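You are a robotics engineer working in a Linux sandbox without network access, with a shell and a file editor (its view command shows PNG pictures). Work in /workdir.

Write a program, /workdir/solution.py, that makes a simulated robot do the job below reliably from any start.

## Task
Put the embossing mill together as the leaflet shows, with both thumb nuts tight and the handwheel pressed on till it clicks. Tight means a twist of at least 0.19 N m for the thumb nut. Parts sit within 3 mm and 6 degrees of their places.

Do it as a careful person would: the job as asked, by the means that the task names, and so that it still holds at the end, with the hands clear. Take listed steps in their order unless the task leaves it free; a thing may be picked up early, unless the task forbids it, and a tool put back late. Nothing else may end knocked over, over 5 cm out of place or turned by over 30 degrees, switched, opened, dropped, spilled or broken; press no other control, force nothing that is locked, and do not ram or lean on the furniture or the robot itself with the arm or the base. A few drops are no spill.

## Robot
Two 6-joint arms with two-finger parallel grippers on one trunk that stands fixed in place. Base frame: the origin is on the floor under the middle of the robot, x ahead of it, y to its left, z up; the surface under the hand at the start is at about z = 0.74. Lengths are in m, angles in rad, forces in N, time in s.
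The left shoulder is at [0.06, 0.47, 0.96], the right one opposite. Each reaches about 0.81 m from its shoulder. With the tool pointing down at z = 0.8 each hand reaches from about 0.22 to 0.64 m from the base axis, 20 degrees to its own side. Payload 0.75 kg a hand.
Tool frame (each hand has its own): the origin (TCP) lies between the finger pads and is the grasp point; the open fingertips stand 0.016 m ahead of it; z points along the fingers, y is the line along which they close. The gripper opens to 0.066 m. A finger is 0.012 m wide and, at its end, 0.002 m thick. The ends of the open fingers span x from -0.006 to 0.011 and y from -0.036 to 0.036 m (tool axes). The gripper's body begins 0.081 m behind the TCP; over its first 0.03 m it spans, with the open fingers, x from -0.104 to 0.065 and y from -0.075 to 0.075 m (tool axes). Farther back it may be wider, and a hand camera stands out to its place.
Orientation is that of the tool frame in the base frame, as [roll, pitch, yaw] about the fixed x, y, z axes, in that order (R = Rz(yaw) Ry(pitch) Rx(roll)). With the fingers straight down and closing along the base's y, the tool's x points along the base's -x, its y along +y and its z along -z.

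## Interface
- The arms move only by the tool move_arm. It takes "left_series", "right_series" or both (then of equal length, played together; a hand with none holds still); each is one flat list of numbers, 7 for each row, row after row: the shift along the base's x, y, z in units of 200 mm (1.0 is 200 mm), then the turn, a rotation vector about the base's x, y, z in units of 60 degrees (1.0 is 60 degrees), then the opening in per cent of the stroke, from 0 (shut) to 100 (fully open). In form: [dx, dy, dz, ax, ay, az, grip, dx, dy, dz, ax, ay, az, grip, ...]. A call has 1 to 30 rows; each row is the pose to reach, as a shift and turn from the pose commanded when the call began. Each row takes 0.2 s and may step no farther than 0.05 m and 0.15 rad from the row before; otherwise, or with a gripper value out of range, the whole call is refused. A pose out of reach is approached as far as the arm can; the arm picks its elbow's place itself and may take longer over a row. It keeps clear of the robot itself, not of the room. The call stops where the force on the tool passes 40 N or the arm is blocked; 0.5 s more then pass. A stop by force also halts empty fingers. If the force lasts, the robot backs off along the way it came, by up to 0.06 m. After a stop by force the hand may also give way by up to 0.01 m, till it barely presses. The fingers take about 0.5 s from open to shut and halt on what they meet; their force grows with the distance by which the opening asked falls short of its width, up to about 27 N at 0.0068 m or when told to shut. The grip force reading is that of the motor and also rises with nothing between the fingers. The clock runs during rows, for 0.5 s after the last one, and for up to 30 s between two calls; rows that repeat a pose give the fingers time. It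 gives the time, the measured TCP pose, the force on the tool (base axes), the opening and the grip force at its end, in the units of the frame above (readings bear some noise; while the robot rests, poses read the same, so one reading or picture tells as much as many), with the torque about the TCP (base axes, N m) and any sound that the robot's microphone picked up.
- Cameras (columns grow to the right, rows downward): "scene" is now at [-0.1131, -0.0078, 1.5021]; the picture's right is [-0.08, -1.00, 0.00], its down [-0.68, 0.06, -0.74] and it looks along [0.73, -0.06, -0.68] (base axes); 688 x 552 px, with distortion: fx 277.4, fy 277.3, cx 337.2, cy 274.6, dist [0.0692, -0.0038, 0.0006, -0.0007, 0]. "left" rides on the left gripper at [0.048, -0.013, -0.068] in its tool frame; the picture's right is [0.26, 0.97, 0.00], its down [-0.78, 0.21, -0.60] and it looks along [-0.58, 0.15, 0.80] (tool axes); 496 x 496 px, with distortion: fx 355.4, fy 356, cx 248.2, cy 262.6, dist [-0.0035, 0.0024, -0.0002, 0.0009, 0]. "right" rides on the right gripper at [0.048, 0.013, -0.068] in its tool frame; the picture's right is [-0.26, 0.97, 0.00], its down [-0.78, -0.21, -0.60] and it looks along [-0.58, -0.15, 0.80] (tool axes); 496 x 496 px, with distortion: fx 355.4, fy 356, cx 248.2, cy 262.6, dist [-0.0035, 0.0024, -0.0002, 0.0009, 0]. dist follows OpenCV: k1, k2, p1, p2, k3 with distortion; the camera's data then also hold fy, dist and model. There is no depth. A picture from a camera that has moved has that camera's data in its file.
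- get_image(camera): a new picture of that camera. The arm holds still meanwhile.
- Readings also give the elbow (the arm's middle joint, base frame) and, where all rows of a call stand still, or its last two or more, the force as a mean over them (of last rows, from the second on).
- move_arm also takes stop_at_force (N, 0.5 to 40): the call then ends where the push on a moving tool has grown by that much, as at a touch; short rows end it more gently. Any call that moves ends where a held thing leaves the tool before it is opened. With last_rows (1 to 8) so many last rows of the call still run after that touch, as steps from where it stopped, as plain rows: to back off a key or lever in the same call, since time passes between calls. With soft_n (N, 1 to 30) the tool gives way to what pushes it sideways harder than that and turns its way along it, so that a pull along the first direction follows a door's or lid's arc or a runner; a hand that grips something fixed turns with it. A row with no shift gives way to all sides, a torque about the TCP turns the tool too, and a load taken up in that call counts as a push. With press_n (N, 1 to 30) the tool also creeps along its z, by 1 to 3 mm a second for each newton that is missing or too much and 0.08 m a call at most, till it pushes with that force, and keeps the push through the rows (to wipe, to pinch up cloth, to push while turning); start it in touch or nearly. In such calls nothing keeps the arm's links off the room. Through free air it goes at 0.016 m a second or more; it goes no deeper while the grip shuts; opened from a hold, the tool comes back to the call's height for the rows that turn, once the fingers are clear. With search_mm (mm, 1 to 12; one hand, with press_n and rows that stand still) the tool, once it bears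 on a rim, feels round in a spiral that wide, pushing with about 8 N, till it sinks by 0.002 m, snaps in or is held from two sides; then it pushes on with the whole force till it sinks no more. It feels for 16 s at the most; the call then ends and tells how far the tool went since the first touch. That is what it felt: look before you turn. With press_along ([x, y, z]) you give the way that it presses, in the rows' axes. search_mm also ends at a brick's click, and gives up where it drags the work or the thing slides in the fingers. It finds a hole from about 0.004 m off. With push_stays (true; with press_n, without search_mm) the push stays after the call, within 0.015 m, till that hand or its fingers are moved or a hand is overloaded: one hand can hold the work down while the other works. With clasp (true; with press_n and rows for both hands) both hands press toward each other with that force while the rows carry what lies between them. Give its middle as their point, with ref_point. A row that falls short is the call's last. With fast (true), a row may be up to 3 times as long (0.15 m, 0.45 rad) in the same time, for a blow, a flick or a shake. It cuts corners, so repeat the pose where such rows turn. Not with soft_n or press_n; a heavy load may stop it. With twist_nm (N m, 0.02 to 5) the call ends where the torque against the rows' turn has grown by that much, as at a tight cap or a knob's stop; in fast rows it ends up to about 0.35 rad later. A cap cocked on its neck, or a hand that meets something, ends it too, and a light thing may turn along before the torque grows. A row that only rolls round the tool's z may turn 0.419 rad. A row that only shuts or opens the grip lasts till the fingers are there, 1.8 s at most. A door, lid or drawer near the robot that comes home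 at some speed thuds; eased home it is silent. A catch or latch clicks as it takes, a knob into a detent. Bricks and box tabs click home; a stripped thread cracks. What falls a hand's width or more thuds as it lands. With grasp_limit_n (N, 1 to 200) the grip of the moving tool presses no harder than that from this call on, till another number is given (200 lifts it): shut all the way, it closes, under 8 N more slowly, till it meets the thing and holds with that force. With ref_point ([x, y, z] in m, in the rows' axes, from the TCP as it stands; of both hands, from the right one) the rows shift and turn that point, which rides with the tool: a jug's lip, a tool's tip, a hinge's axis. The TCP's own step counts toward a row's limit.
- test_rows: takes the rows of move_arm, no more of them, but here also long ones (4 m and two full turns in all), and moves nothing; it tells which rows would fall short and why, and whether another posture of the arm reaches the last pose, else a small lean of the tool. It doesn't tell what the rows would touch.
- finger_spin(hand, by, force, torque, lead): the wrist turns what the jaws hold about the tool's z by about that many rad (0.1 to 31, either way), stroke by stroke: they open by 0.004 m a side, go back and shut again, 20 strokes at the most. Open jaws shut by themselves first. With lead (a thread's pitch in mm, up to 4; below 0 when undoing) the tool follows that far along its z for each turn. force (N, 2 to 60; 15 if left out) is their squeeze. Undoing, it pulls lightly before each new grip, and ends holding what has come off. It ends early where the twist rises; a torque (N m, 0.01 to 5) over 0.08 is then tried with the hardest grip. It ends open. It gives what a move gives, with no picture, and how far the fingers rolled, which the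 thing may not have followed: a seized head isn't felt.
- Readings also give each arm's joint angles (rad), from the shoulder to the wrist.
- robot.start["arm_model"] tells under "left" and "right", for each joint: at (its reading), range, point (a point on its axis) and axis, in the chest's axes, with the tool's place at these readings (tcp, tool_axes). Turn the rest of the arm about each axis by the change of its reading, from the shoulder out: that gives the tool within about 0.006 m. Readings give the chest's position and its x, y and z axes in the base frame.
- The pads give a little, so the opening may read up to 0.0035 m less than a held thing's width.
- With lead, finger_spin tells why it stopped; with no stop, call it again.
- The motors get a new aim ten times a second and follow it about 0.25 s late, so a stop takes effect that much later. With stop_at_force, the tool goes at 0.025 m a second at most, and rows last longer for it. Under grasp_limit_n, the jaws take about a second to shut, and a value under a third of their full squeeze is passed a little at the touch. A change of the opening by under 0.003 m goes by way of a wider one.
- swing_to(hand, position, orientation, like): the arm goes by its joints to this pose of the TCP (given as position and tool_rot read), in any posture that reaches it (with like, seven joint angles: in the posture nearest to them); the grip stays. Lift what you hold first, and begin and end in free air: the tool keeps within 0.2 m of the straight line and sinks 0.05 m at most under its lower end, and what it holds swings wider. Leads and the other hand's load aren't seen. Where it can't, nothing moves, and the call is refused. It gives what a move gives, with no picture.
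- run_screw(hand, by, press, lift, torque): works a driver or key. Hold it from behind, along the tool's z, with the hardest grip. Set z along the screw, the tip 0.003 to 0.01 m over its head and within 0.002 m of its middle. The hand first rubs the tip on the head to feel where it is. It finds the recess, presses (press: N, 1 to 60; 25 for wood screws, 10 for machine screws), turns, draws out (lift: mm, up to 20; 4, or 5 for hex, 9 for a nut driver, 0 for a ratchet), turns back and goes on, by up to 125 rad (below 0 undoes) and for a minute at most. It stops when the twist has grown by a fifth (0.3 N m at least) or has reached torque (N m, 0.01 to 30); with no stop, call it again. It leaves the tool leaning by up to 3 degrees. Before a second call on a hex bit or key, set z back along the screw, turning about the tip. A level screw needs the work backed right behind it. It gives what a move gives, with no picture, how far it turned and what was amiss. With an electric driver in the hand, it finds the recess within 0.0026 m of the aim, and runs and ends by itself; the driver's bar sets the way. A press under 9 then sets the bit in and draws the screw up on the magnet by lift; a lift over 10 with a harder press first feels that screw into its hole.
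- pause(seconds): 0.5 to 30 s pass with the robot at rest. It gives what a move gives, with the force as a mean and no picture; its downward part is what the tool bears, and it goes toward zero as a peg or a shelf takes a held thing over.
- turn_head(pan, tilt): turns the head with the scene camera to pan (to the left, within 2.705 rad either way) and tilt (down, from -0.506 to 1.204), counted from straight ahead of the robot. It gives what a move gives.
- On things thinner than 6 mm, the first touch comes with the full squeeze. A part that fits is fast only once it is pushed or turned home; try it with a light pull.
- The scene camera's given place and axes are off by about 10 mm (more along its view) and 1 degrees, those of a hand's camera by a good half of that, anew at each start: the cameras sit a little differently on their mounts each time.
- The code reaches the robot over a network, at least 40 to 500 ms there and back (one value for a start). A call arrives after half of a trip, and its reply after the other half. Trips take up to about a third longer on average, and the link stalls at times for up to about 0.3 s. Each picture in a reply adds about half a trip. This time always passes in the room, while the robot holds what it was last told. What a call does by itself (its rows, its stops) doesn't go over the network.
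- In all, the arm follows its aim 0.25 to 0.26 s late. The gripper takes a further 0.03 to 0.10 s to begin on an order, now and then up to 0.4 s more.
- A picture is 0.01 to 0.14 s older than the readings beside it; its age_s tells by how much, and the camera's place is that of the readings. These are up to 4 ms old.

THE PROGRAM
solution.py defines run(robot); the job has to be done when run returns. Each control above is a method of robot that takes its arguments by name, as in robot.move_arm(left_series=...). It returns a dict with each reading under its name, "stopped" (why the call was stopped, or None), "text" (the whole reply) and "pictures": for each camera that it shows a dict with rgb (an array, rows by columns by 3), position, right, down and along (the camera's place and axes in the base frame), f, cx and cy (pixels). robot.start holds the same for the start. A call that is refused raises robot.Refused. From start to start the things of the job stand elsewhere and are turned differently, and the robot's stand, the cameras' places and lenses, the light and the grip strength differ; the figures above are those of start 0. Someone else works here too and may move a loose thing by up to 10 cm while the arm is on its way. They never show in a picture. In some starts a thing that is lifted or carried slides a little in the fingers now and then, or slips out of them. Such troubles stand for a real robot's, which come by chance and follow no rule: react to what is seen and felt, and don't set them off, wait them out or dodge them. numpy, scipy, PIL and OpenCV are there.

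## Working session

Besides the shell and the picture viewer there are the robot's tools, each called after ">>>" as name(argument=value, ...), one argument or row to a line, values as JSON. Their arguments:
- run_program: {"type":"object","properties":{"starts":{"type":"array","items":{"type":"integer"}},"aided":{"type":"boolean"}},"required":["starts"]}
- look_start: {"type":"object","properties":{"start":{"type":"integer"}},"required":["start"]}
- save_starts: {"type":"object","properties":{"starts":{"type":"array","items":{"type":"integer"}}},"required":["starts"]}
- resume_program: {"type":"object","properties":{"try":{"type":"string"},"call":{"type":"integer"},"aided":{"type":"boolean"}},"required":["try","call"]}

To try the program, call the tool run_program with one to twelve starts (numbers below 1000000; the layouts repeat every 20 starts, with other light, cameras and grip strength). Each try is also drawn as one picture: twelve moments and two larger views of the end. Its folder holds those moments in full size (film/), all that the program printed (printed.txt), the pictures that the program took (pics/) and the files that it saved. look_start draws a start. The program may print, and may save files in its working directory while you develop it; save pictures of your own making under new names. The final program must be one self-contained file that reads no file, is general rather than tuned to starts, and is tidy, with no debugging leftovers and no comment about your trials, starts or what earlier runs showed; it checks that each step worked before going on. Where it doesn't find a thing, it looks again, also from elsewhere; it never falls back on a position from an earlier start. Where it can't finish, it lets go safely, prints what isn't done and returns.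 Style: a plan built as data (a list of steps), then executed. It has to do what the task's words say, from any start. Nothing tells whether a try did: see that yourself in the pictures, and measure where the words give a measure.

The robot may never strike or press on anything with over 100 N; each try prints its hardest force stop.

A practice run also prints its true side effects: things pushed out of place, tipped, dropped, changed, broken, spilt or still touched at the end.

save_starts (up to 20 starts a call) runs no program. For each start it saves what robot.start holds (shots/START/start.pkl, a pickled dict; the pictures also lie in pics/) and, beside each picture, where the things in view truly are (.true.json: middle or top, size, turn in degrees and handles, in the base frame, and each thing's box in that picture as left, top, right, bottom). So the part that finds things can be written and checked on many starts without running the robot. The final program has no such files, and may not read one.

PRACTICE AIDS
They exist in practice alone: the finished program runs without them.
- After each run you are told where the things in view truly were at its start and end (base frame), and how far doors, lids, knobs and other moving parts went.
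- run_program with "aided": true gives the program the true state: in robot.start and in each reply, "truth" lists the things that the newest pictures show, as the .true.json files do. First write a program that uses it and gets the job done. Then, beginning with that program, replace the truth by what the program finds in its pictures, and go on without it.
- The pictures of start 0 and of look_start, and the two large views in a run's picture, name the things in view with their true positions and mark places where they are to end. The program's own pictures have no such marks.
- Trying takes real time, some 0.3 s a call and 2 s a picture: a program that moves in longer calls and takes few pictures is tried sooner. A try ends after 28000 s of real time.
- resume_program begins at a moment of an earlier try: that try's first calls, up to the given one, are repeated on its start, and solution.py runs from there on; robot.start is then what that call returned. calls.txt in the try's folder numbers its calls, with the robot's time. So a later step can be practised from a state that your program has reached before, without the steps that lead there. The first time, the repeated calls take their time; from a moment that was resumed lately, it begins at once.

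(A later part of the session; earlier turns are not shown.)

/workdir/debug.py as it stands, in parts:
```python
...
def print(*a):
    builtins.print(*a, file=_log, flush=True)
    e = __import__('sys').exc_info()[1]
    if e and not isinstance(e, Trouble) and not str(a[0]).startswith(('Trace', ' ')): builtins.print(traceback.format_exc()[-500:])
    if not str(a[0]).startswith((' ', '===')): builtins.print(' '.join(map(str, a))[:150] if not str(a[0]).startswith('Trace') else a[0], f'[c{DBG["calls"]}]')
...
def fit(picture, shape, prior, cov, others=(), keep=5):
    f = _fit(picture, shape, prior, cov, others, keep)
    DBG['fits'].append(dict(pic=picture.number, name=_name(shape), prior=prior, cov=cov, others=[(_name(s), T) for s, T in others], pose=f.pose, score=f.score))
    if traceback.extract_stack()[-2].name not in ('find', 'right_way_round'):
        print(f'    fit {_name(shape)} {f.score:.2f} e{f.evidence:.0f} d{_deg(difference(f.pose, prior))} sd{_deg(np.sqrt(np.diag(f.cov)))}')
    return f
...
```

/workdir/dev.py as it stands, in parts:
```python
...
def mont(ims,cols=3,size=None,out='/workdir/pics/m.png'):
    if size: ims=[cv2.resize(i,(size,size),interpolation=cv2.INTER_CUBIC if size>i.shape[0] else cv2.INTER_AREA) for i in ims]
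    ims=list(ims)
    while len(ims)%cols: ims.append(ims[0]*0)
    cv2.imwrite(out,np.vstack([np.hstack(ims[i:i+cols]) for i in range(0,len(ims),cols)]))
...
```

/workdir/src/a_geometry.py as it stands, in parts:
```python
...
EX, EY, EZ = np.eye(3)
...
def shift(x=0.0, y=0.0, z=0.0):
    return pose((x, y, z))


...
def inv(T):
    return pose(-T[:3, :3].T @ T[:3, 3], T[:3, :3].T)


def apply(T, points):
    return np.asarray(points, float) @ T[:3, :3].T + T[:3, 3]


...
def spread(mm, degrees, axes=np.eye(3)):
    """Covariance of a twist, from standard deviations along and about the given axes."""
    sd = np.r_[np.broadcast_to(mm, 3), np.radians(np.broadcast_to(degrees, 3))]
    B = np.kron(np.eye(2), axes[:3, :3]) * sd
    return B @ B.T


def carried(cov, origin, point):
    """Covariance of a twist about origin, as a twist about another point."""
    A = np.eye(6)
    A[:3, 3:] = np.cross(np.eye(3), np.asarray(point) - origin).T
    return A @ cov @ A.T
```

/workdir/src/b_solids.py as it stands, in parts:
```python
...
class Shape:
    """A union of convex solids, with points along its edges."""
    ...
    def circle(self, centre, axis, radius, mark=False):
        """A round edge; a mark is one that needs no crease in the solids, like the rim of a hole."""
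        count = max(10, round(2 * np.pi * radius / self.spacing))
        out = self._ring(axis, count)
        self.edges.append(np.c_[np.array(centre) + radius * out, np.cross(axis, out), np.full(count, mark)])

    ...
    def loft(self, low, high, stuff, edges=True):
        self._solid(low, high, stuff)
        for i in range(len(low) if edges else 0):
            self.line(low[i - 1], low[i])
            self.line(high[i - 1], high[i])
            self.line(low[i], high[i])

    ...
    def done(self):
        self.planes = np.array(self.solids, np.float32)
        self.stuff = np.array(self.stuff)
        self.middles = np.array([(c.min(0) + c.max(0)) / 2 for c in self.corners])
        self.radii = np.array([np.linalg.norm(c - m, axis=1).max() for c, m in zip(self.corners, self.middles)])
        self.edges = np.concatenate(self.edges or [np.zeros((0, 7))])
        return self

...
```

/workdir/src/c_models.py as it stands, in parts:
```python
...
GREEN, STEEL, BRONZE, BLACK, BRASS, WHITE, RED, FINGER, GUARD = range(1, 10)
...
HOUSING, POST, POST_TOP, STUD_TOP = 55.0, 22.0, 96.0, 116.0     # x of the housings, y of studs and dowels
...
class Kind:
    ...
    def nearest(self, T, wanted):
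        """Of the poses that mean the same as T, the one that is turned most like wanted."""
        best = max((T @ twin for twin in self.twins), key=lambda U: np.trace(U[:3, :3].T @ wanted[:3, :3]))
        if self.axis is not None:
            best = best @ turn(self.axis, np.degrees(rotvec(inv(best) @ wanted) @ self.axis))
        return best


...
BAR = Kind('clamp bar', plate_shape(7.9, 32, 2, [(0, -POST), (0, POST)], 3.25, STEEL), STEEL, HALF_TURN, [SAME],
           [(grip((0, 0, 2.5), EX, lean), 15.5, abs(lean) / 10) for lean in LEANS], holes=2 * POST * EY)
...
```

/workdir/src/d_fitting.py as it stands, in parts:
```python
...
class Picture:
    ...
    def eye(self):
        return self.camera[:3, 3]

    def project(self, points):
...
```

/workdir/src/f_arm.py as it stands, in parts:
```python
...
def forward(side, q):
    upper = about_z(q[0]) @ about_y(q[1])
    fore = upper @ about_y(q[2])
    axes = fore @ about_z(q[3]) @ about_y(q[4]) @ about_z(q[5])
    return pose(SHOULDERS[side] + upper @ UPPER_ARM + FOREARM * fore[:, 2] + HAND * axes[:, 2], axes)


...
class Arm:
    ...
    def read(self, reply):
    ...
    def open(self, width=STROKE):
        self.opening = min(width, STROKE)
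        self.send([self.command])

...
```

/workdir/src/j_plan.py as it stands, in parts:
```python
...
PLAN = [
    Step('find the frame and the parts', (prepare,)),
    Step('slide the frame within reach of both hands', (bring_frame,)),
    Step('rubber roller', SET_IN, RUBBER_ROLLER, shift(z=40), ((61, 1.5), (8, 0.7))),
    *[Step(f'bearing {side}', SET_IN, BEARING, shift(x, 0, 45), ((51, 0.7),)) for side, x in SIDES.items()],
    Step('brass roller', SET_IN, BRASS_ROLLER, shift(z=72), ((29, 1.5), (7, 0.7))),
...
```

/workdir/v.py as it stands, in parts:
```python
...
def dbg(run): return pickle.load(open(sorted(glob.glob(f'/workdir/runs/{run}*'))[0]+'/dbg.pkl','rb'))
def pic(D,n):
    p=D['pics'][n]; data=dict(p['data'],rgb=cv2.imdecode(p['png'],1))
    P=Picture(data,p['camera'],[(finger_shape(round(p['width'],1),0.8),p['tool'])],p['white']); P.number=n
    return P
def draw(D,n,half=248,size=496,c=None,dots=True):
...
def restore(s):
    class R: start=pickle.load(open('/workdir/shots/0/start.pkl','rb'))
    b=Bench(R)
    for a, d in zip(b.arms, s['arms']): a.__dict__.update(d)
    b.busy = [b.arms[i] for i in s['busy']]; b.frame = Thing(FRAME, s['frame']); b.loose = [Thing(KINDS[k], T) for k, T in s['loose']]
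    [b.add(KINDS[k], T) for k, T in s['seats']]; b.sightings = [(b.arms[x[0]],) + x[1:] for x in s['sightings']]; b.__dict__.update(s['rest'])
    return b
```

```bash
cd /workdir; cat > t6.py <<'E'
from v import *
ims=[]
for run,ns in (('030_start12',(85,86,87,91)),('030_start11',(89,90))):
    D=dbg(run)
    for n in ns:
        f=[f for f in D['fits'] if f['pic']==n and f['name']=='clamp bar'][-1]; P=pic(D,n)
        ims.append(draw(D,n,140,560,c=P.project(apply(f['pose'],BAR.middle))))
mont(ims,3)
E
python3 t6.py; grep -h -A14 'pick clamp bar' runs/030_start{6,7,8,9,10,13}/log.txt runs/029*/printed.txt | grep -c . ; for s in 6 7 8 9 10 13; do awk '/pick clamp bar/{print $5,$6,$7,$8} /shut/{k=1} /fit clamp bar/{if(k&&k<3){print "   ",$0;k++}} /=>/{k=0}' runs/030_start$s/log.txt | grep -A2 '^\[' | sed 's/ sd.*//' | grep -v '^--' | paste - - - | cut -c1-190; done
```

```text
302
[ 588.38 -281.42 751.75]	        fit clamp bar 0.65 e41 d[ 0.57 -0.71  0.82 -0.52 -0.57  0.91]	        fit clamp bar 0.75 e50 d[-1.05  0.06  3.16 -0.14  0.86  0.27]
[ 586.74 -226.34 754.18]	        fit clamp bar 0.47 e21 d[ 0.65  0.54 -0.15  0.45 -0.45  0.49]	        fit clamp bar 0.64 e40 d[ 2.14  0.47  1.81  0.52 -2.9   0.63]
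[ 573.32 -284.98 757.6	        fit clamp bar 0.56 e30 d[-0.01 -0.53  0.12 -0.12 -0.1  -0.01]	        fit clamp bar 0.70 e44 d[-1.41  0.12  2.06  0.16  0.95 -0.55]
[ 576.55 -228.94 752.41]	        fit clamp bar 0.48 e22 d[-0.27  0.99  0.63  0.83  0.33  0.36]	        fit clamp bar 0.61 e36 d[ 1.57  0.14  3.56  0.07 -0.62  0.44]
[ 578.14 -294.94 752.97]	        fit clamp bar 0.56 e32 d[ 0.29 -0.46  0.5   0.19 -0.04  0.22]	        fit clamp bar 0.62 e39 d[-0.92 -0.01  2.21  0.06  1.08 -0.3 ]
[ 579.12 -239.57 754.49]	        fit clamp bar 0.63 e41 d[-0.08 -0.5   0.57  0.29 -0.31  0.12]	        fit clamp bar 0.63 e42 d[-0.36 -0.43  1.02  0.12 -0.15  0.07]
[ 591.27 -283.71 743.75]	[ 581.86 -284.64 755.02]	        fit clamp bar 0.52 e29 d[ 0.12 -0.28  0.31 -0.29 -0.59 -0.65]
        fit clamp bar 0.68 e46 d[-1.49 -0.07  2.3   0.16  0.06  0.07]	[ 584.27 -229.43 753.54]	        fit clamp bar 0.48 e23 d[-0.42  0.41  0.54 -0.25  0.16 -0.4 ]
        fit clamp bar 0.72 e50 d[ 0.08  0.14  2.19 -0.12  0.64  0.1 ]		
[ 589.75 -290.74 754.77]	        fit clamp bar 0.61 e37 d[ 0.01 -0.27  0.46 -0.01 -0.81  0.24]	        fit clamp bar 0.78 e55 d[-1.29  0.1   2.65 -0.06  1.39 -0.3 ]
[ 589.43 -236.04 756.76]	        fit clamp bar 0.47 e21 d[-0.7   0.22  0.58 -0.03  0.49  0.92]	        fit clamp bar 0.70 e48 d[ 1.85 -0.    3.61  0.   -0.48  0.01]
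[ 592.14 -279. 753.76]	        fit clamp bar 0.67 e44 d[-0.08 -0.09  0.35 -0.15 -0.51  0.11]	        fit clamp bar 0.76 e55 d[-0.89  0.12  1.86 -0.13  1.35  0.14]
[ 590.63 -224.01 755.5	        fit clamp bar 0.66 e42 d[ 0.28  0.01  0.33  0.01  0.11 -0.3 ]	        fit clamp bar 0.68 e44 d[-0.64  0.18  1.2   0.05  0.69 -0.23]
```

View /workdir/pics/m.png

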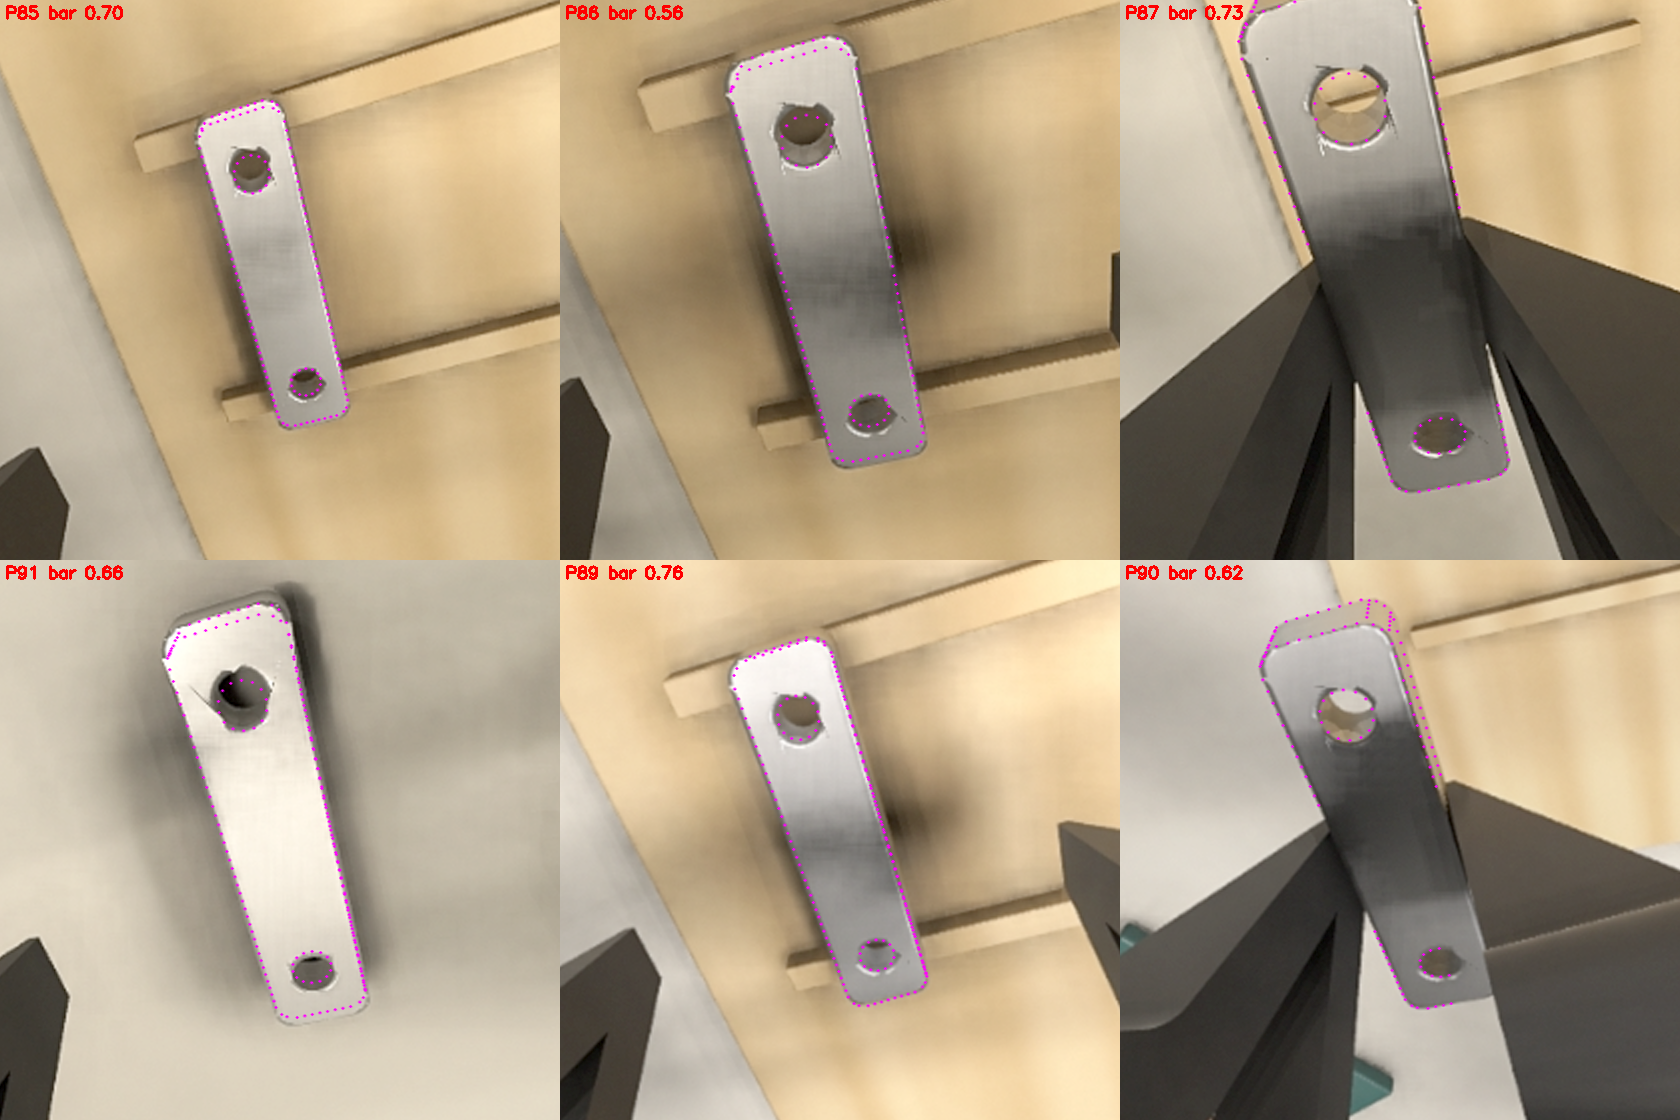

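```bash
cd /workdir; cat > t9.py <<'E'
from v import *
# ground truth for pre-pick pictures: hold seen after the pick, put back at the shut pose
def cases(kind, runs):
    for run in runs:
        D=dbg(run); L=open(glob.glob(f'runs/{run}*')[0]+'/log.txt').read().split('\n')
        import re
        for i,l in enumerate(L):
            if l.startswith(f' pick {kind.name}'):
                ps=[];shut=None
                for m in L[i+1:i+40]:
                    if m.startswith(' pick') or not m.startswith(' '): break
                    if m.startswith('  P'): ps.append(int(m.split()[0][1:]))
                    if m.startswith('      mv') and shut is None: last=int(m.split()[2][1:]) if 'contact' not in m else None
                    if m.startswith('   shut'): shut=last+1
                    if len(ps)==3: break
                if len(ps)<3 or shut is None: continue
                fs=[f for f in D['fits'] if f['pic']==ps[2] and f['name']==kind.name]
                if not fs: continue
                f=max(fs,key=lambda f:f['score']); p=D['pics'][ps[2]]; q=next(x[2] for x in D['log'] if x[0]==shut)
                st=max((s for s in D['states'].values() if s['calls']<=shut),key=lambda s:s['calls']); off=st['arms'][p['side']=='left']['offsets']
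                truth=forward(p['side'],q+off)@inv(p['tool'])@f['pose']
                for n in ps[:2]:
                    g=[g for g in D['fits'] if g['pic']==n and g['name']==kind.name][0]
                    yield run,n,pic(D,n),g,truth
RUNS=[f'030_start{s}' for s in range(6,14)]
if __name__=='__main__':
  for run,n,P,g,truth in list(cases(BAR,RUNS))[::2]+list(cases(BAR,RUNS[5:7]))[1::2]:
    T=g['pose']; mid=apply(T,BAR.middle); ray=(mid-P.eye)/(mid[2]-P.eye[2]); out=[]
    dz=apply(truth,BAR.middle)[2]-mid[2]
    for k in (-2,0,1,2,3,4,5,6,8):
        U=shift(*k*ray)@T; f=fit(P,BAR.shape,U,carried(spread((1,1,0.05),(0.3,0.3,1)),mid,U[:3,3]),keep=3); out.append(f'{f.score:.2f}')
    print(run[4:],n,f'true dz {dz:4.1f}',' '.join(out))
E
python3 t9.py
```

```text
start6 75 true dz  5.5 0.69 0.69 0.69 0.69 0.69 0.65 0.59 0.53 0.49
start6 82 true dz  1.5 0.56 0.58 0.56 0.53 0.49 0.41 0.42 0.39 0.32
start7 75 true dz  2.4 0.67 0.72 0.70 0.66 0.59 0.53 0.50 0.46 0.39
start7 84 true dz  4.9 0.60 0.63 0.63 0.61 0.55 0.48 0.43 0.40 0.36
start8 83 true dz  4.6 0.65 0.68 0.67 0.65 0.65 0.59 0.53 0.48 0.47
start8 92 true dz  3.5 0.65 0.69 0.67 0.65 0.65 0.61 0.55 0.49 0.46
start9 83 true dz  3.9 0.72 0.74 0.71 0.67 0.63 0.57 0.54 0.51 0.47
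start9 90 true dz  2.9 0.72 0.71 0.68 0.65 0.63 0.60 0.56 0.56 0.48
start10 77 true dz  4.1 0.64 0.75 0.74 0.74 0.72 0.66 0.61 0.57 0.48
start10 85 true dz  4.4 0.74 0.78 0.76 0.75 0.74 0.70 0.63 0.58 0.53
start11 80 true dz  3.9 0.67 0.70 0.68 0.64 0.61 0.56 0.51 0.47 0.44
start11 88 true dz  3.7 0.57 0.57 0.55 0.53 0.51 0.48 0.41 0.40 0.35
start12 72 true dz  3.5 0.73 0.76 0.73 0.66 0.59 0.56 0.53 0.52 0.46
start12 85 true dz  6.2 0.66 0.70 0.70 0.67 0.61 0.56 0.51 0.49 0.45
start12 93 true dz  8.7 0.69 0.72 0.64 0.62 0.63 0.58 0.56 0.55 0.64
start12 103 true dz  8.1 0.58 0.63 0.65 0.65 0.63 0.60 0.55 0.55 0.52
start13 75 true dz  3.7 0.63 0.66 0.64 0.63 0.58 0.52 0.47 0.44 0.36
start13 83 true dz  1.9 0.69 0.74 0.71 0.64 0.58 0.50 0.49 0.45 0.41
start11 81 true dz  3.0 0.55 0.59 0.57 0.56 0.52 0.46 0.43 0.38 0.32
start11 89 true dz  3.3 0.47 0.51 0.49 0.49 0.45 0.44 0.42 0.37 0.26
start12 73 true dz  1.6 0.55 0.66 0.58 0.59 0.51 0.42 0.39 0.38 0.39
start12 86 true dz  5.3 0.41 0.56 0.57 0.59 0.56 0.59 0.50 0.46 0.40
start12 94 true dz  6.6 0.42 0.56 0.58 0.60 0.55 0.46 0.42 0.42 0.41
start12 104 true dz  6.3 0.49 0.57 0.60 0.60 0.54 0.47 0.47 0.43 0.41
```

```bash
cd /workdir; python3 - <<'E'
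import re,glob,numpy as np
from collections import defaultdict
R=defaultdict(list);S=defaultdict(list)
for f in sorted(glob.glob('runs/030*/log.txt')):
    last=None
    for l in open(f):
        if l.startswith('=== step'): step=l.split()[3:5]; step=' '.join(step) if step[0] not in('bearing','handwheel:') else step[0]
        if l.startswith('   => along'): last=l
        if l.startswith('   inspect') and last:
            off=np.array(last.split('off [')[1].strip()[:-1].split(),float); R[step].append(np.r_[off[:3],float(l.split()[1])]); last=None
for k,v in R.items(): v=np.array(v); print(k,len(v),'home off mean',v.mean(0).round(1),'sd',v.std(0).round(1))
E
cat > t10.py <<'E'
from t9 import *
import re
def variant(x,y,b,rh,two):
    s=Shape()
    def rim(x,y,c=2):
        r=[(x,y-c),(x-c,y),(c-x,y),(-x,y-c)]; return r+[(-a,-b) for a,b in r]
    if two:
        s.loft([(a,c,0) for a,c in rim(x,y)],[(a,c,8-b) for a,c in rim(x,y)],STEEL)
        s.loft([(a,c,8-b) for a,c in rim(x,y)],[(a,c,8) for a,c in rim(x-b,y-b)],STEEL)
    else: s.loft([(a,c,0) for a,c in rim(x,y)],[(a,c,8) for a,c in rim(x-b,y-b)],STEEL)
    for c in (-POST,POST):
        s.circle((0,c,0),EZ,3.25,mark=True); s.circle((0,c,8),EZ,rh,mark=True)
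    return s.done()
C=list(cases(BAR,RUNS))
for args in [(7.9,32,0,3.25,0),(7.9,32,0.3,3.25,0),(7.9,32,0.3,3.5,0),(7.9,32,0.5,3.5,0),(7.9,32,0.5,3.7,0),(7.9,32,0.7,3.6,0)]:
    sh=variant(*args); out=[]
    for run,n,P,g,truth in C:
        T=shift(*(apply(truth,BAR.middle)-apply(g['pose'],BAR.middle)))@g['pose']; mid=apply(T,BAR.middle)
        f=fit(P,sh,T,carried(spread(4,(0.7,0.7,4)),mid,T[:3,3]))
        out.append((apply(f.pose,BAR.middle)[2]-mid[2],f.score))
    out=np.array(out); print(args,'far',out[::2].mean(0),out[::2,0].std().round(1),'near',out[1::2].mean(0),out[1::2,0].std().round(1))
E
python3 t10.py
```

```text
rubber roller: 8 home off mean [-0.1  0.4  0.2 -0.3] sd [0.1 0.2 0.4 0.1]
bearing 16 home off mean [-0.3  0.6  0.2  0.2] sd [0.1 0.3 0.1 0.3]
brass roller: 8 home off mean [-0.1 -0.   1.3  0.8] sd [0.4 0.2 0.5 0.2]
pressure block 16 home off mean [-0.3  0.4  0.5  0.4] sd [0.2 0.2 0.3 0.3]
clamp bar 15 home off mean [-0.   0.7  0.8  0.5] sd [0.4 0.5 0.9 1. ]
thumb nut 13 home off mean [ 0.2 -0.6  6.7  6.5] sd [0.4 0.5 0.6 0.5]
feed table 12 home off mean [ 0.1 -0.2  0.3  0.1] sd [0.4 1.8 0.9 0.2]
handwheel: 6 home off mean [20.   0.   0.1 -0.1] sd [0.6 0.2 0.4 0.1]
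(7.9, 32, 0, 3.25, 0) far [-3.16  0.68] 1.1 near [-2.06  0.61] 1.5
(7.9, 32, 0.3, 3.25, 0) far [-1.29  0.68] 1.3 near [-0.65  0.6 ] 1.0
(7.9, 32, 0.3, 3.5, 0) far [-1.07  0.7 ] 1.3 near [-0.31  0.61] 0.8
(7.9, 32, 0.5, 3.5, 0) far [-0.62  0.65] 1.8 near [-0.03  0.57] 1.5
(7.9, 32, 0.5, 3.7, 0) far [-0.04  0.64] 1.3 near [0.5  0.57] 1.3
(7.9, 32, 0.7, 3.6, 0) far [-0.59  0.62] 2.2 near [0.88 0.52] 1.8
```

```bash
cd /workdir; cat >> t10.py <<'E'
H=[]
for run in RUNS:
    D=dbg(run); L=open(f'runs/{run}/log.txt').read().split('\n'); step=0; ps=[]
    for l in L:
        if l.startswith('=== step'): step=int(l.split()[2])
        if l.startswith('  P'): ps.append(int(l.split()[0][1:]))
        if l.startswith('   inspect') and step in (8,9):
            for n in ps[-2:]:
                fr=max((f for f in D['fits'] if f['pic']==n and f['name']=='mill frame'),key=lambda f:f['score'])['pose']; g=[f for f in D['fits'] if f['pic']==n and f['name']=='clamp bar'][-1]
                H.append((pic(D,n),fr,BAR.nearest(fr@PLAN[step].seat,g['pose']),restore(D['states'][step]).built.shape,n==ps[-1]))
for args in [(7.9,32,0,3.25,0),(7.9,32,0.3,3.5,0),(8,32,0.3,3.5,0),(8,32,0.4,3.6,1),(8,32,0.6,3.6,1),(7.9,32,0,3.6,0)]:
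    sh=variant(*args); out=[]; o2=[]
    for P,fr,T,built,rel in H:
        f=fit(P,sh,T,spread(2,2),[(built,fr)]); d=fr[:3,:3].T@(f.pose-T)[:3,3]; out.append(np.r_[d[2],f.score])
    for run,n,P,g,truth in C:
        T=shift(*(apply(truth,BAR.middle)-apply(g['pose'],BAR.middle)))@g['pose']; mid=apply(T,BAR.middle)
        f=fit(P,sh,T,carried(spread(4,(0.7,0.7,4)),mid,T[:3,3])); o2.append((apply(f.pose,BAR.middle)[2]-mid[2],f.score))
    out=np.array(out);o2=np.array(o2); print(args,'held',out[::2].mean(0),out[::2,0].std().round(1),'free',out[1::2].mean(0),out[1::2,0].std().round(1),'source',o2[1::2].mean(0),o2[1::2,0].std().round(1))
E
sed -i 's/^for args in \[(7.9,32,0,3.25,0),(7.9,32,0.3,3.25,0).*/for args in []:/' t10.py; python3 t10.py
```

```text
(7.9, 32, 0, 3.25, 0) held [0.96 0.67] 0.5 free [-0.17  0.67] 0.9 source [-2.06  0.61] 1.5
(7.9, 32, 0.3, 3.5, 0) held [1.02 0.6 ] 0.5 free [0.26 0.67] 0.8 source [-0.31  0.61] 0.8
(8, 32, 0.3, 3.5, 0) held [1.17 0.62] 0.5 free [0.07 0.68] 0.9 source [-0.96  0.61] 1.1
(8, 32, 0.4, 3.6, 1) held [1.08 0.66] 0.4 free [0.45 0.64] 1.0 source [-1.21  0.62] 1.9
(8, 32, 0.6, 3.6, 1) held [1.25 0.64] 0.5 free [0.35 0.62] 1.3 source [-1.02  0.58] 2.0
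(7.9, 32, 0, 3.6, 0) held [1.03 0.67] 0.5 free [0.04 0.68] 1.0 source [-1.62  0.61] 1.3
```

```bash
cd /workdir; sh(){ grep -m${4:-1} -B$2 -A$3 "$5" runs/030_start$1/log.txt | grep -vE 'offsets' | sed 's/ sd\[.*//' | cut -c1-150 | tail -$(($2+$3+1)); echo; }; echo 13 bearing; sh 13 9 22 1 '^bearing by'; echo 7 nut;  sh 7 12 26 1 '^thumb nut by'; echo 12 reach; sh 12 6 0 1 'cannot reach'
```

```text
13 bearing
  P40 right call 184 tool [ 516.43 -220.84  805.91] w 65.7
    fit bronze bearing 0.67 e87 d[-0.16 -0.28  0.34  0.07 -0.04 -0.2 ]
      mv r c186 err [-0.36  0.49 -0.28 -0.08 -0.24 -0.28] F [-3.1, -2.4, 1.2] w 28.7
      mv r c187 err [ 0.64 -0.34  1.31  0.03 -0.14  0.37] F [-2.4, -1.9, 2.1] w 28.7
      mv r c188 err [ 0.37 -0.32 -1.11 -0.1   0.02 -0.2 ] F [1.2, 0.8, 1.4] w 28.7
      mv r c189 err [-1.    0.41 -0.05 -0.15  0.28  0.12] F [-2.6, -2.4, -1.3] w 28.7
   shut 19.599999999999998 32.5
      mv r c191 err [-1.29 -0.69 -6.06 -0.34  0.62 -0.  ] F [0.7, -0.4, -4.0] w 19.6
   reply move_arm [] stopped in row 7 (right hand): the held thing left the tool; the commanded pose is now the measured one
bearing by the handwheel: the right arm was stopped: stopped in row 7 (right hand): the held thing left the tool; the commanded pose is now the measur
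      mv contact r c194 err [-1.09 -0.7  -5.21 -0.21  0.57 -0.06] F [0.0, 0.0, -2.4] w 8.0
      mv r c197 err [ 0.88 -0.75  4.58  0.87 -0.36 -0.08] F [3.0, 5.3, 0.6] w 65.9
  P41 right call 198 tool [ 246.45 -100.97 1021.56] w 65.9
    fit mill frame 0.59 e229 d[-0.81 -0.45 -0.41 -0.19 -0.06  0.02]
      mv r c199 err [ 0.02  0.35  5.45  0.31 -0.47  0.09] F [0.1, 0.4, 2.8] w 65.9
  P42 right call 200 tool [ 425.93 -226.25  967.45] w 65.9
   loose [('pressure block', 507, -393, 757, 91), ('pressure block', 506, -335, 759, 90), ('clamp bar', 592, -279, 754, -89), ('clamp bar', 591, -224,
 pick bronze bearing at [ 517.27 -214.54  761.81] by right cost 0.5 grip [  0.  -14.7  34. ] leans [0, 0]
      mv r c202 err [-1.77 -1.18 -0.28  0.01 -0.03  0.4 ] F [1.1, 0.3, 1.0] w 65.9
  P43 right call 203 tool [ 530.19 -216.26  842.03] w 65.9
    fit bronze bearing 0.67 e85 d[ 0.81 -0.46 -1.37 -0.14 -0.12  0.16]
      mv r c204 err [ 0.27 -0.31 -0.88 -0.17  0.44 -0.44] F [-0.9, -0.1, 1.3] w 65.9
  P44 right call 205 tool [ 532.91 -215.59  804.09] w 65.9
    fit bronze bearing 0.67 e88 d[-0.32 -0.04  0.29  0.18  0.05 -0.2 ]
      mv r c207 err [ 1.69  1.04  0.65  0.06 -0.41  0.22] F [1.1, 0.4, 0.9] w 29.1
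      mv r c208 err [-0.73  0.58 -0.22  0.11  0.07  0.07] F [0.6, 1.3, 1.2] w 29.1
      mv r c209 err [ 0.87 -0.03 -0.07  0.06 -0.23 -0.11] F [2.0, 0.6, 1.4] w 29.1
      mv r c210 err [ 0.2  -0.05  3.65  0.19 -0.4  -0.07] F [1.5, -0.4, 1.7] w 29.1
      mv r c211 err [-0.29  0.14 -0.37 -0.08  0.06 -0.01] F [-6.2, -3.5, 1.1] w 29.1
   shut 19.5 32.6
      mv r c213 err [-0.38 -0.08 -4.48 -0.34  0.65  0.01] F [0.9, 1.7, -4.6] w 19.5

7 nut
  P115 right call 642 tool [ 330.18 -231.23  785.22] w 66.1
    fit thumb nut 0.78 e57 d[ 0.05 -0.04  0.92 -0.1   0.12 -0.01]
      mv r c644 err [-1.02 -0.58 -0.65 -0.19  0.14 -0.1 ] F [-0.4, -0.2, 2.1] w 31.9
      mv r c645 err [-0.88 -0.4   0.75 -0.16  0.18  0.05] F [0.3, 1.2, 1.1] w 31.9
      mv r c646 err [ 0.22  0.74 -0.21  0.37 -0.33  0.04] F [0.4, 0.7, 1.3] w 31.9
      mv r c647 err [-0.97 -1.08 -0.04 -0.2   0.24  0.12] F [-1.9, -3.0, 0.7] w 31.9
      mv r c648 err [-0.96 -0.4   0.76 -0.13 -0.08 -0.05] F [-1.8, -1.3, 1.9] w 31.9
      mv r c649 err [0.46 0.87 0.57 0.33 0.07 0.14] F [-0.6, -0.1, 3.1] w 31.9
      mv r c650 err [-0.08 -0.59 -0.93 -0.06 -0.17 -0.34] F [-0.8, -0.5, 1.4] w 31.9
   shut 22.2 32.6
      mv r c652 err [-1.56 -0.89  0.39 -0.16  0.35  0.14] F [-0.1, -0.3, -5.6] w 22.2
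   reply move_arm [] stopped in row 7 (right hand): the held thing left the tool; the commanded pose is now the measured one
thumb nut by the handwheel: the right arm was stopped: stopped in row 7 (right hand): the held thing left the tool; the commanded pose is now the meas
      mv contact r c655 err [-2.33 -1.59 -1.68 -0.07  0.22  0.05] F [0.1, -0.7, -2.9] w 8.2
      mv r c658 err [-1.81 -0.61 -3.16 -0.51  0.06 -0.07] F [-2.5, -4.2, -2.5] w 66.1
  P116 right call 659 tool [ 253.06  -82.04 1027.07] w 66.1
    fit mill frame 0.57 e132 d[-1.8  -1.34 -0.72 -0.32  0.3  -0.18]
      mv r c660 err [ 2.91  3.23  5.13  0.99 -0.74 -0.07] F [3.5, 3.8, 1.6] w 66.1
  P117 right call 661 tool [ 252.4  -245.5   978.99] w 66.1
      mv r c662 err [-2.29 -1.07 -5.68 -0.48  0.64  0.16] F [-5.5, -5.3, -1.7] w 66.1
  P118 right call 663 tool [450.78 -96.31 952.96] w 66.1
      mv r c664 err [ 3.63  0.16  1.07  0.27 -0.36 -0.15] F [7.0, 3.1, 0.8] w 66.1
  P119 right call 665 tool [ 505.8  -291.36  974.93] w 66.1
      mv r c666 err [-0.53 -2.24  3.18  0.32 -0.41 -0.19] F [2.8, 2.1, 1.4] w 66.1
      mv l c667 err [ 0.48  1.42  0.09 -0.32  0.12  0.11] F [-7.7, 4.2, -1.9] w 66.1
  P120 left call 668 tool [525.21 210.59 966.73] w 66.1
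      mv l c669 err [ 1.51  1.34  3.93 -0.66 -1.24  0.19] F [3.7, -2.2, 1.4] w 66.1
      mv r c670 err [-3.42 -1.9   0.01 -0.41 -0.01  0.23] F [-2.3, -3.4, -0.9] w 66.1
  P121 right call 671 tool [ 297.74 -215.38  973.87] w 66.1
      mv r c672 err [ 0.07  3.19  4.37  0.44 -0.67  0.15] F [3.9, 3.0, 1.4] w 66.1
      mv l c673 err [-3.15 -0.6   2.15 -0.2  -0.   -0.15] F [-3.1, 4.1, -1.1] w 66.1
  P122 left call 674 tool [307.34 199.68 968.79] w 66.1
      mv l c675 err [-1.19 -1.9   5.15 -0.17 -0.59  0.02] F [4.0, -2.6, 0.9] w 66.1
      mv r c676 err [-0.03 -3.8  -4.17 -0.17  0.34 -0.04] F [-5.4, -1.5, -1.2] w 66.1
  P123 right call 677 tool [ 488.72 -407.45  969.69] w 66.1
      mv r c678 err [ 3.53 -0.51  4.61  0.16 -0.29 -0.23] F [3.3, 2.0, 0.7] w 66.1
      mv l c679 err [-0.31  4.55 -3.28 -0.02  0.11  0.11] F [-6.5, 1.4, -1.6] w 66.1
  P124 left call 680 tool [504.23 337.18 963.35] w 66.1

12 reach
      mv r c399 err [ 0.46  0.51  1.16  0.03  0.09 -0.29] F [-1.1, -4.3, -0.7] w 15.0
  P79 right call 400 tool [298.51  31.74 877.95] w 15.0
    fit mill frame 0.62 e52 d[ 0.59  1.3  -0.7   0.58 -0.11 -0.04]
    fit clamp bar 0.20 e-8 d[ 0.6   0.08 -0.26 -0.07  0.57 -0.32]
    fit clamp bar 0.65 e35 d[ 0.97  0.39  0.93  4.92 -9.66 -0.27]
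   => along 25.84 (31.0) aside 0.88 off [ 0.34  0.61 25.91 10.98  0.38 -0.4 ]
clamp bar far from the handwheel: the right arm cannot reach that far
```

```bash
cd /workdir; awk '/^thumb nut by/{p=1} p' runs/030_start7/log.txt | grep -vE 'offsets|      mv' | sed 's/ sd\[.*//' | awk '/^  P/{printf "%s ", $1; next} {print}' | sed 's/loose .*(.thumb/loose (thumb/' | cut -c1-230 | head -24; python3 v.py 030_start7 117n 119n 121n 123n
```

```text
thumb nut by the handwheel: the right arm was stopped: stopped in row 7 (right hand): the held thing left the tool; the commanded pose is now the measured one
P116     fit mill frame 0.57 e132 d[-1.8  -1.34 -0.72 -0.32  0.3  -0.18]
P117 P118 P119 P120 P121 P122 P123 P124 P125 P126 P127 P128 P129    loose (thumb nut', 438, -345, 758, 0)]
 pick thumb nut at [ 437.55 -344.83  757.57] by right cost 0.9 grip [ 0.  0. 21.] leans [0, 0]
P130     fit thumb nut 0.33 e6 d[-9.06  2.52 -1.05 -0.02 -0.04  0.  ]
    fit thumb nut 0.37 e10 d[-6.65  2.82 -7.41 -0.04 -0.03  0.01]
    fit thumb nut 0.41 e14 d[-7.37  1.82 -2.09 -2.94 -5.3   0.02]
P131 P132 P133 P134 P135 P136 P137 P138 P139 P140 P141 P142 P143    loose (thumb nut', 437, -344, 756, 0)]
 pick thumb nut at [ 437.34 -344.48  756.44] by right cost 0.9 grip [ 0.  0. 21.] leans [0, 0]
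P144     fit thumb nut 0.37 e10 d[-8.57  1.38 -1.33 -0.08 -0.06  0.  ]
    fit thumb nut 0.39 e13 d[-6.69  2.25 -6.01 -0.   -0.02  0.01]
    fit thumb nut 0.43 e16 d[-7.43  1.25 -1.79 -0.93 -5.1  -0.03]
P145     fit thumb nut 0.27 e-1 d[-1.1  -0.48 -0.87 -0.04 -0.01 -0.02]
    fit thumb nut 0.28 e0 d[-1.04 -0.46 -1.15 -0.04 -0.01 -0.15]
    fit thumb nut 0.28 e0 d[ 1.11 -0.91 -1.07 -0.91 -9.71  0.08]
P146 P147 P148 P149 P150 P151 P152 P153 P154 P155 P156 P157 P158    loose (thumb nut', 438, -345, 758, 0)]
 pick thumb nut at [ 437.71 -344.98  758.13] by right cost 0.9 grip [ 0.  0. 21.] leans [0, 0]
P159     fit thumb nut 0.38 e12 d[-8.6   1.57 -2.47 -0.04 -0.06 -0.  ]
    fit thumb nut 0.39 e13 d[-8.06  1.9  -4.45 -0.04 -0.05  0.02]
    fit thumb nut 0.43 e16 d[-7.83  1.5  -2.28 -0.02 -4.95 -0.02]
P160 P161 P162 P163 P164 P165 P166 P167 P168 P169 P170 P171 P172    loose (thumb nut', 438, -344, 756, 0)]
 pick thumb nut at [ 437.69 -344.07  756.38] by right cost 0.9 grip [ 0.  0. 21.] leans [0, 0]
P173     fit thumb nut 0.36 e9 d[-9.04  0.74 -1.46 -0.06 -0.05  0.  ]
    fit thumb nut 0.39 e12 d[-6.89  1.7  -6.53 -0.01 -0.02  0.03]
```

View /workdir/pics/m.png

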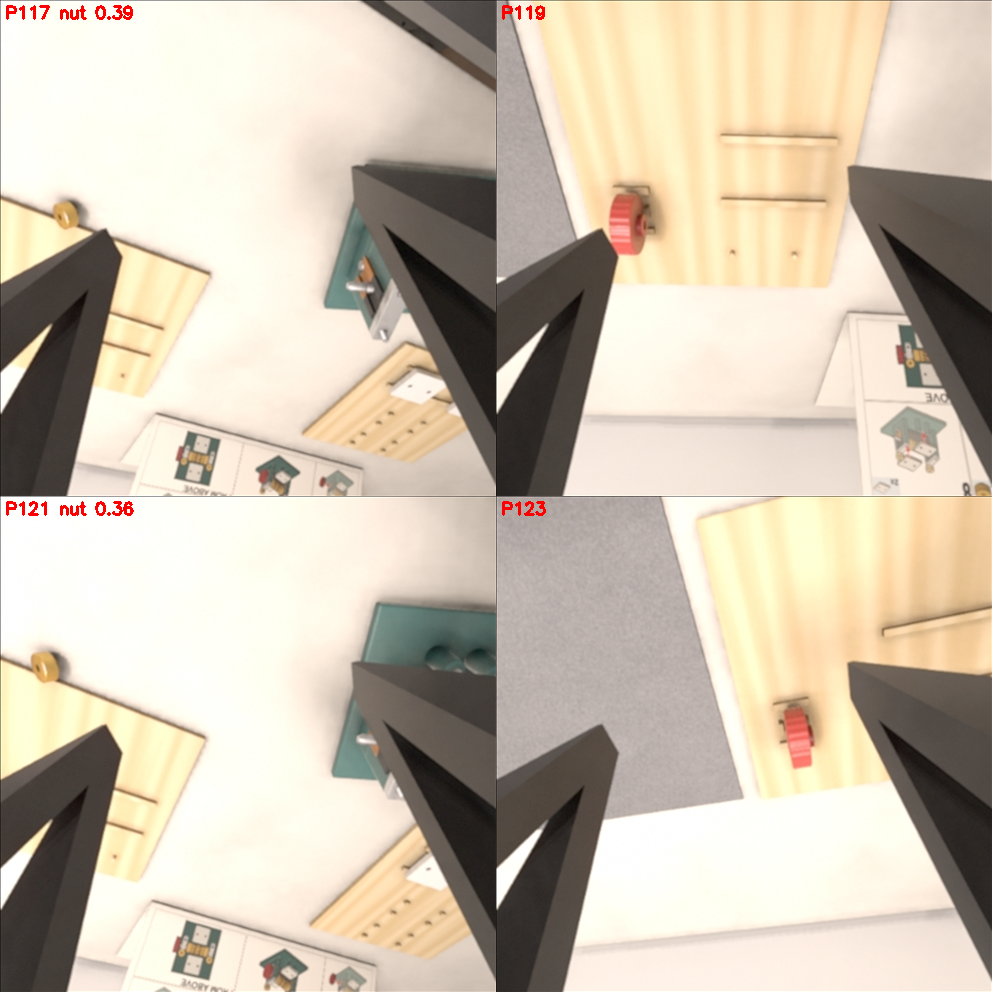

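```bash
cd /workdir; echo 6 table; awk '/=== step 12/{p=1} /does not go in/{if(p)exit} p' runs/030_start6/log.txt | grep -E 'pick|=>|push|mv contact|fit mill' | sed 's/ sd\[/ sd[/' | cut -c1-120 | head -48; echo 9 nut;  awk '/=== step 11/{p=1} /does not go in/{if(p)exit} p' runs/030_start9/log.txt | grep -E 'pick|=>|push|mv contact' | cut -c1-120 | head -30
```

```text
6 table
 pick feed table at [507.72 147.03 756.99] by left cost 3.5 grip [ 0.   -7.43 17.07] leans [15, 15]
    fit mill frame 0.54 e17 d[ 2.74  1.   -2.1  -0.01 -0.12 -0.08] sd[0.33 0.28 0.45 0.39 0.37 0.19]
   => along 30.29 (30.4) aside 2.49 off [ 2.29 -0.24 30.29  0.23  0.08  0.44]
    fit mill frame 0.66 e25 d[ 0.49  0.31 -2.33 -0.07 -0.01  0.48] sd[0.28 0.24 0.41 0.4  0.35 0.13]
   => along 10.05 (10.1) aside 1.02 off [ 0.24 -0.8  10.05 -0.17  0.08 -0.46]
    fit mill frame 0.60 e22 d[ 0.14 -0.26 -2.12 -0.09 -0.01 -0.03] sd[0.32 0.27 0.42 0.42 0.37 0.14]
   => along 10.57 (10.7) aside 1.44 off [-0.91 -0.84 10.57 -0.29  0.14 -0.68]
    fit mill frame 0.60 e24 d[-0.12 -0.09 -2.04 -0.1  -0.01  0.05] sd[0.29 0.25 0.41 0.41 0.36 0.14]
   => along 10.95 (11.0) aside 0.39 off [-0.3  -0.02 10.95 -0.08  0.14 -0.25]
      mv contact l c802 err [ 2.   -1.61  4.44 -0.49 -0.51  0.18] F [-0.7, 0.8, 7.1] w 56.5
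      push [-1.5   1.42 -1.8 ] c803 tool [377.49  17.68 810.22] F [4.2, -3.1, 12.1]
      push [-1.5  1.5 -1.8] c804 tool [377.4   17.81 810.3 ] F [4.0, -4.2, 12.4]
      push [-1.5  1.5 -1.8] c805 tool [377.28  18.09 810.49] F [6.3, -5.7, 12.9]
      push [-1.5  1.5 -0.4] c806 tool [376.68  19.22 810.64] F [6.6, -6.9, 12.3]
      push [-1.5   0.74 -0.4 ] c807 tool [376.15  19.63 810.56] F [7.8, -8.1, 12.4]
      push [-1.5   0.14 -0.4 ] c808 tool [375.56  19.92 810.45] F [7.0, -7.3, 11.7]
      mv contact l c809 err [ 1.35  0.15 -0.39 -0.14 -0.07  0.57] F [-6.0, 6.9, -0.1] w 56.5
    fit mill frame 0.51 e23 d[-0.3  -0.04 -2.19 -0.03 -0.09 -0.24] sd[0.23 0.24 0.41 0.39 0.36 0.15]
   => along 14.67 (14.7) aside 2.02 off [ 0.76  1.52 14.67 -0.14 -0.12  0.82]
    fit mill frame 0.64 e24 d[ 0.47 -0.11 -1.96 -0.11 -0.02  0.19] sd[0.3  0.26 0.41 0.42 0.37 0.14]
   => along 10.39 (10.5) aside 1.14 off [ 1.01 -0.38 10.39  0.08 -0.26 -0.2 ]
    fit mill frame 0.51 e21 d[-0.6   0.39 -2.2  -0.01 -0.03 -0.3 ] sd[0.26 0.25 0.41 0.39 0.38 0.14]
   => along 10.28 (10.3) aside 1.15 off [ 0.54  0.94 10.28 -0.04 -0.13  0.19]
      mv contact l c825 err [ 1.88 -0.21  4.28 -0.31 -0.16  0.44] F [2.8, -1.9, 9.2] w 56.5
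      push [-1.5   0.27 -1.8 ] c826 tool [376.99  18.93 809.97] F [2.5, -2.1, 12.7]
      push [-1.5   0.54 -1.8 ] c827 tool [376.91  18.95 810.04] F [5.1, -2.3, 13.4]
      push [-1.5   0.63 -1.8 ] c828 tool [376.92  18.89 810.1 ] F [4.7, -2.9, 14.3]
      push [-1.5  0.8 -0.4] c829 tool [376.72  19.16 810.29] F [5.9, -5.5, 12.8]
      push [-1.5  0.6 -0.4] c830 tool [376.53  19.31 810.36] F [7.5, -7.5, 12.4]
      push [-1.5   0.52 -0.4 ] c831 tool [376.14  19.6  810.37] F [7.1, -7.5, 12.0]
      mv contact l c832 err [ 0.68  1.55  0.23  0.14 -0.12  0.34] F [-5.8, 7.8, 0.4] w 56.5
    fit mill frame 0.51 e21 d[ 0.29 -0.17 -2.25 -0.05 -0.02  0.01] sd[0.25 0.26 0.42 0.38 0.39 0.14]
   => along 15.30 (15.4) aside 1.82 off [-1.1   1.34 15.31  0.21  0.11  0.31]
    fit mill frame 0.65 e25 d[ 0.21 -0.1  -2.3  -0.08 -0.01  0.27] sd[0.3  0.26 0.41 0.41 0.35 0.13]
   => along 9.43 (9.6) aside 1.42 off [-0.61 -1.19  9.43 -0.29 -0.05 -0.26]
    fit mill frame 0.53 e23 d[-0.28  0.1  -2.06 -0.04 -0.04 -0.3 ] sd[0.25 0.24 0.41 0.38 0.37 0.13]
   => along 10.20 (10.3) aside 1.01 off [-0.45  0.83 10.2  -0.1   0.22  0.18]
      mv contact l c848 err [ 2.89 -1.53  4.2  -0.56 -0.21  0.64] F [3.4, -1.9, 10.7] w 56.5
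      push [-1.5  1.4 -1.8] c849 tool [377.96  17.7  810.04] F [3.7, -2.0, 12.8]
      push [-1.5   1.5  -1.81] c850 tool [377.88  17.82 810.2 ] F [5.2, -4.6, 13.1]
      push [-1.5   1.5  -1.81] c851 tool [377.79  18.01 810.47] F [6.4, -5.4, 11.2]
      push [-1.5   1.5  -0.41] c852 tool [376.78  18.9  810.48] F [7.2, -7.6, 12.8]
      push [-1.5   1.25 -0.4 ] c853 tool [375.63  20.02 810.31] F [7.3, -8.0, 12.4]
      push [-1.25 -0.41 -0.4 ] c854 tool [375.24  20.42 810.29] F [8.2, -7.3, 12.6]
      mv contact l c855 err [ 1.13  0.38 -0.95  0.19  0.11  0.49] F [-5.2, 7.7, 0.1] w 56.5
    fit mill frame 0.51 e21 d[ 0.18 -0.24 -2.15  0.   -0.08  0.07] sd[0.26 0.25 0.42 0.4  0.38 0.14]
   => along 14.10 (14.2) aside 1.41 off [ 0.13  1.22 14.1  -0.06  0.25  0.42]
    fit mill frame 0.65 e25 d[ 0.22  0.01 -2.08 -0.08  0.03  0.21] sd[0.3  0.25 0.41 0.41 0.35 0.13]
9 nut
 pick thumb nut at [ 668.85 -231.53  752.93] by right cost 5.4 grip [ 0.    5.68 21.2 ] leans [20, 20]
      mv contact r c675 err [-0.48 -0.62  2.75 -0.22  0.19 -0.05] F [-4.3, -3.9, 11.0] w 22.3
 pick thumb nut at [ 329.48 -230.67  747.53] by right cost 1.1 grip [ 0.  0. 21.] leans [0, 0]
   => along 26.26 (26.4) aside 3.49 off [-0.73 -3.42 26.26 -0.5  -0.5   0.24]
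   => along 17.59 (17.7) aside 0.49 off [ 0.22  0.34 17.59 -0.02  0.46  0.25]
      mv contact r c702 err [ 1.82 -0.35  3.68  0.14 -0.21  0.07] F [0.7, 0.5, 1.7] w 23.8
      push [-1.5   0.24 -1.8 ] c703 tool [364.56 -58.77 874.24] F [2.5, 1.6, 7.8]
      push [-1.02  0.01 -1.8 ] c704 tool [364.45 -58.85 874.14] F [3.1, 2.7, 11.3]
      push [-1.5   0.01 -1.8 ] c705 tool [364.43 -58.77 874.17] F [2.2, 2.1, 13.3]
      push [-1.5  -0.16 -1.8 ] c706 tool [364.31 -58.85 874.19] F [3.9, 2.6, 12.8]
      push [-1.5  -0.19 -0.4 ] c707 tool [364.28 -58.88 874.25] F [4.1, 3.8, 12.0]
      push [-1.5  -0.23 -0.4 ] c708 tool [364.05 -59.03 874.35] F [6.1, 4.8, 11.9]
      push [-1.5  -0.08 -0.4 ] c709 tool [363.95 -59.13 874.37] F [6.7, 5.0, 12.9]
      mv contact r c710 err [-0.24 -2.11 -0.75 -0.02 -0.06 -0.17] F [-4.9, -5.4, -1.5] w 23.4
   => along 21.46 (21.5) aside 2.45 off [ 2.23 -0.92 21.46  0.04 -0.   -0.24]
   => along 16.95 (17.0) aside 0.49 off [-0.32  0.39 16.95  0.38  0.07  0.18]
      mv contact r c716 err [-0.45  0.83  1.94  0.14  0.05 -0.15] F [1.0, 0.7, 9.8] w 23.4
      push [ 0.38 -0.7  -1.8 ] c717 tool [362.65 -57.57 873.93] F [0.5, 2.4, 12.7]
      push [ 0.53 -1.51 -1.79] c718 tool [362.93 -57.37 873.73] F [0.0, 1.1, 13.3]
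      push [ 0.06 -1.51 -1.79] c719 tool [362.89 -57.47 873.79] F [2.5, 3.2, 13.1]
      push [-0.01 -1.5  -0.39] c720 tool [362.88 -57.59 873.76] F [2.2, 3.9, 15.2]
      push [-0.05 -1.5  -0.39] c721 tool [362.86 -57.69 873.81] F [3.0, 5.6, 13.7]
      push [-0.06 -1.5  -0.39] c722 tool [362.82 -57.81 873.82] F [3.3, 7.4, 13.2]
      mv contact r c723 err [-1.61  0.19 -2.61 -0.19  0.17 -0.04] F [-3.6, -5.3, -1.4] w 23.4
   => along 19.54 (19.8) aside 2.26 off [-0.73 -2.18 19.55 -1.88 -0.1   0.02]
   => along 17.27 (17.4) aside 1.18 off [-1.11 -0.1  17.27 -0.6  -0.33 -0.12]
   => along 16.93 (17.0) aside 0.37 off [ 0.2  -0.31 16.93 -0.41 -0.2  -0.39]
      mv contact r c738 err [ 0.3   0.88  2.77  0.23 -0.08  0.03] F [0.9, 0.9, 4.0] w 23.4
      push [-0.26 -0.77 -1.8 ] c739 tool [363.42 -57.65 874.28] F [3.1, 4.1, 9.8]
      push [-0.66 -1.5  -1.8 ] c740 tool [363.4  -57.64 874.31] F [3.0, 3.2, 11.8]
```

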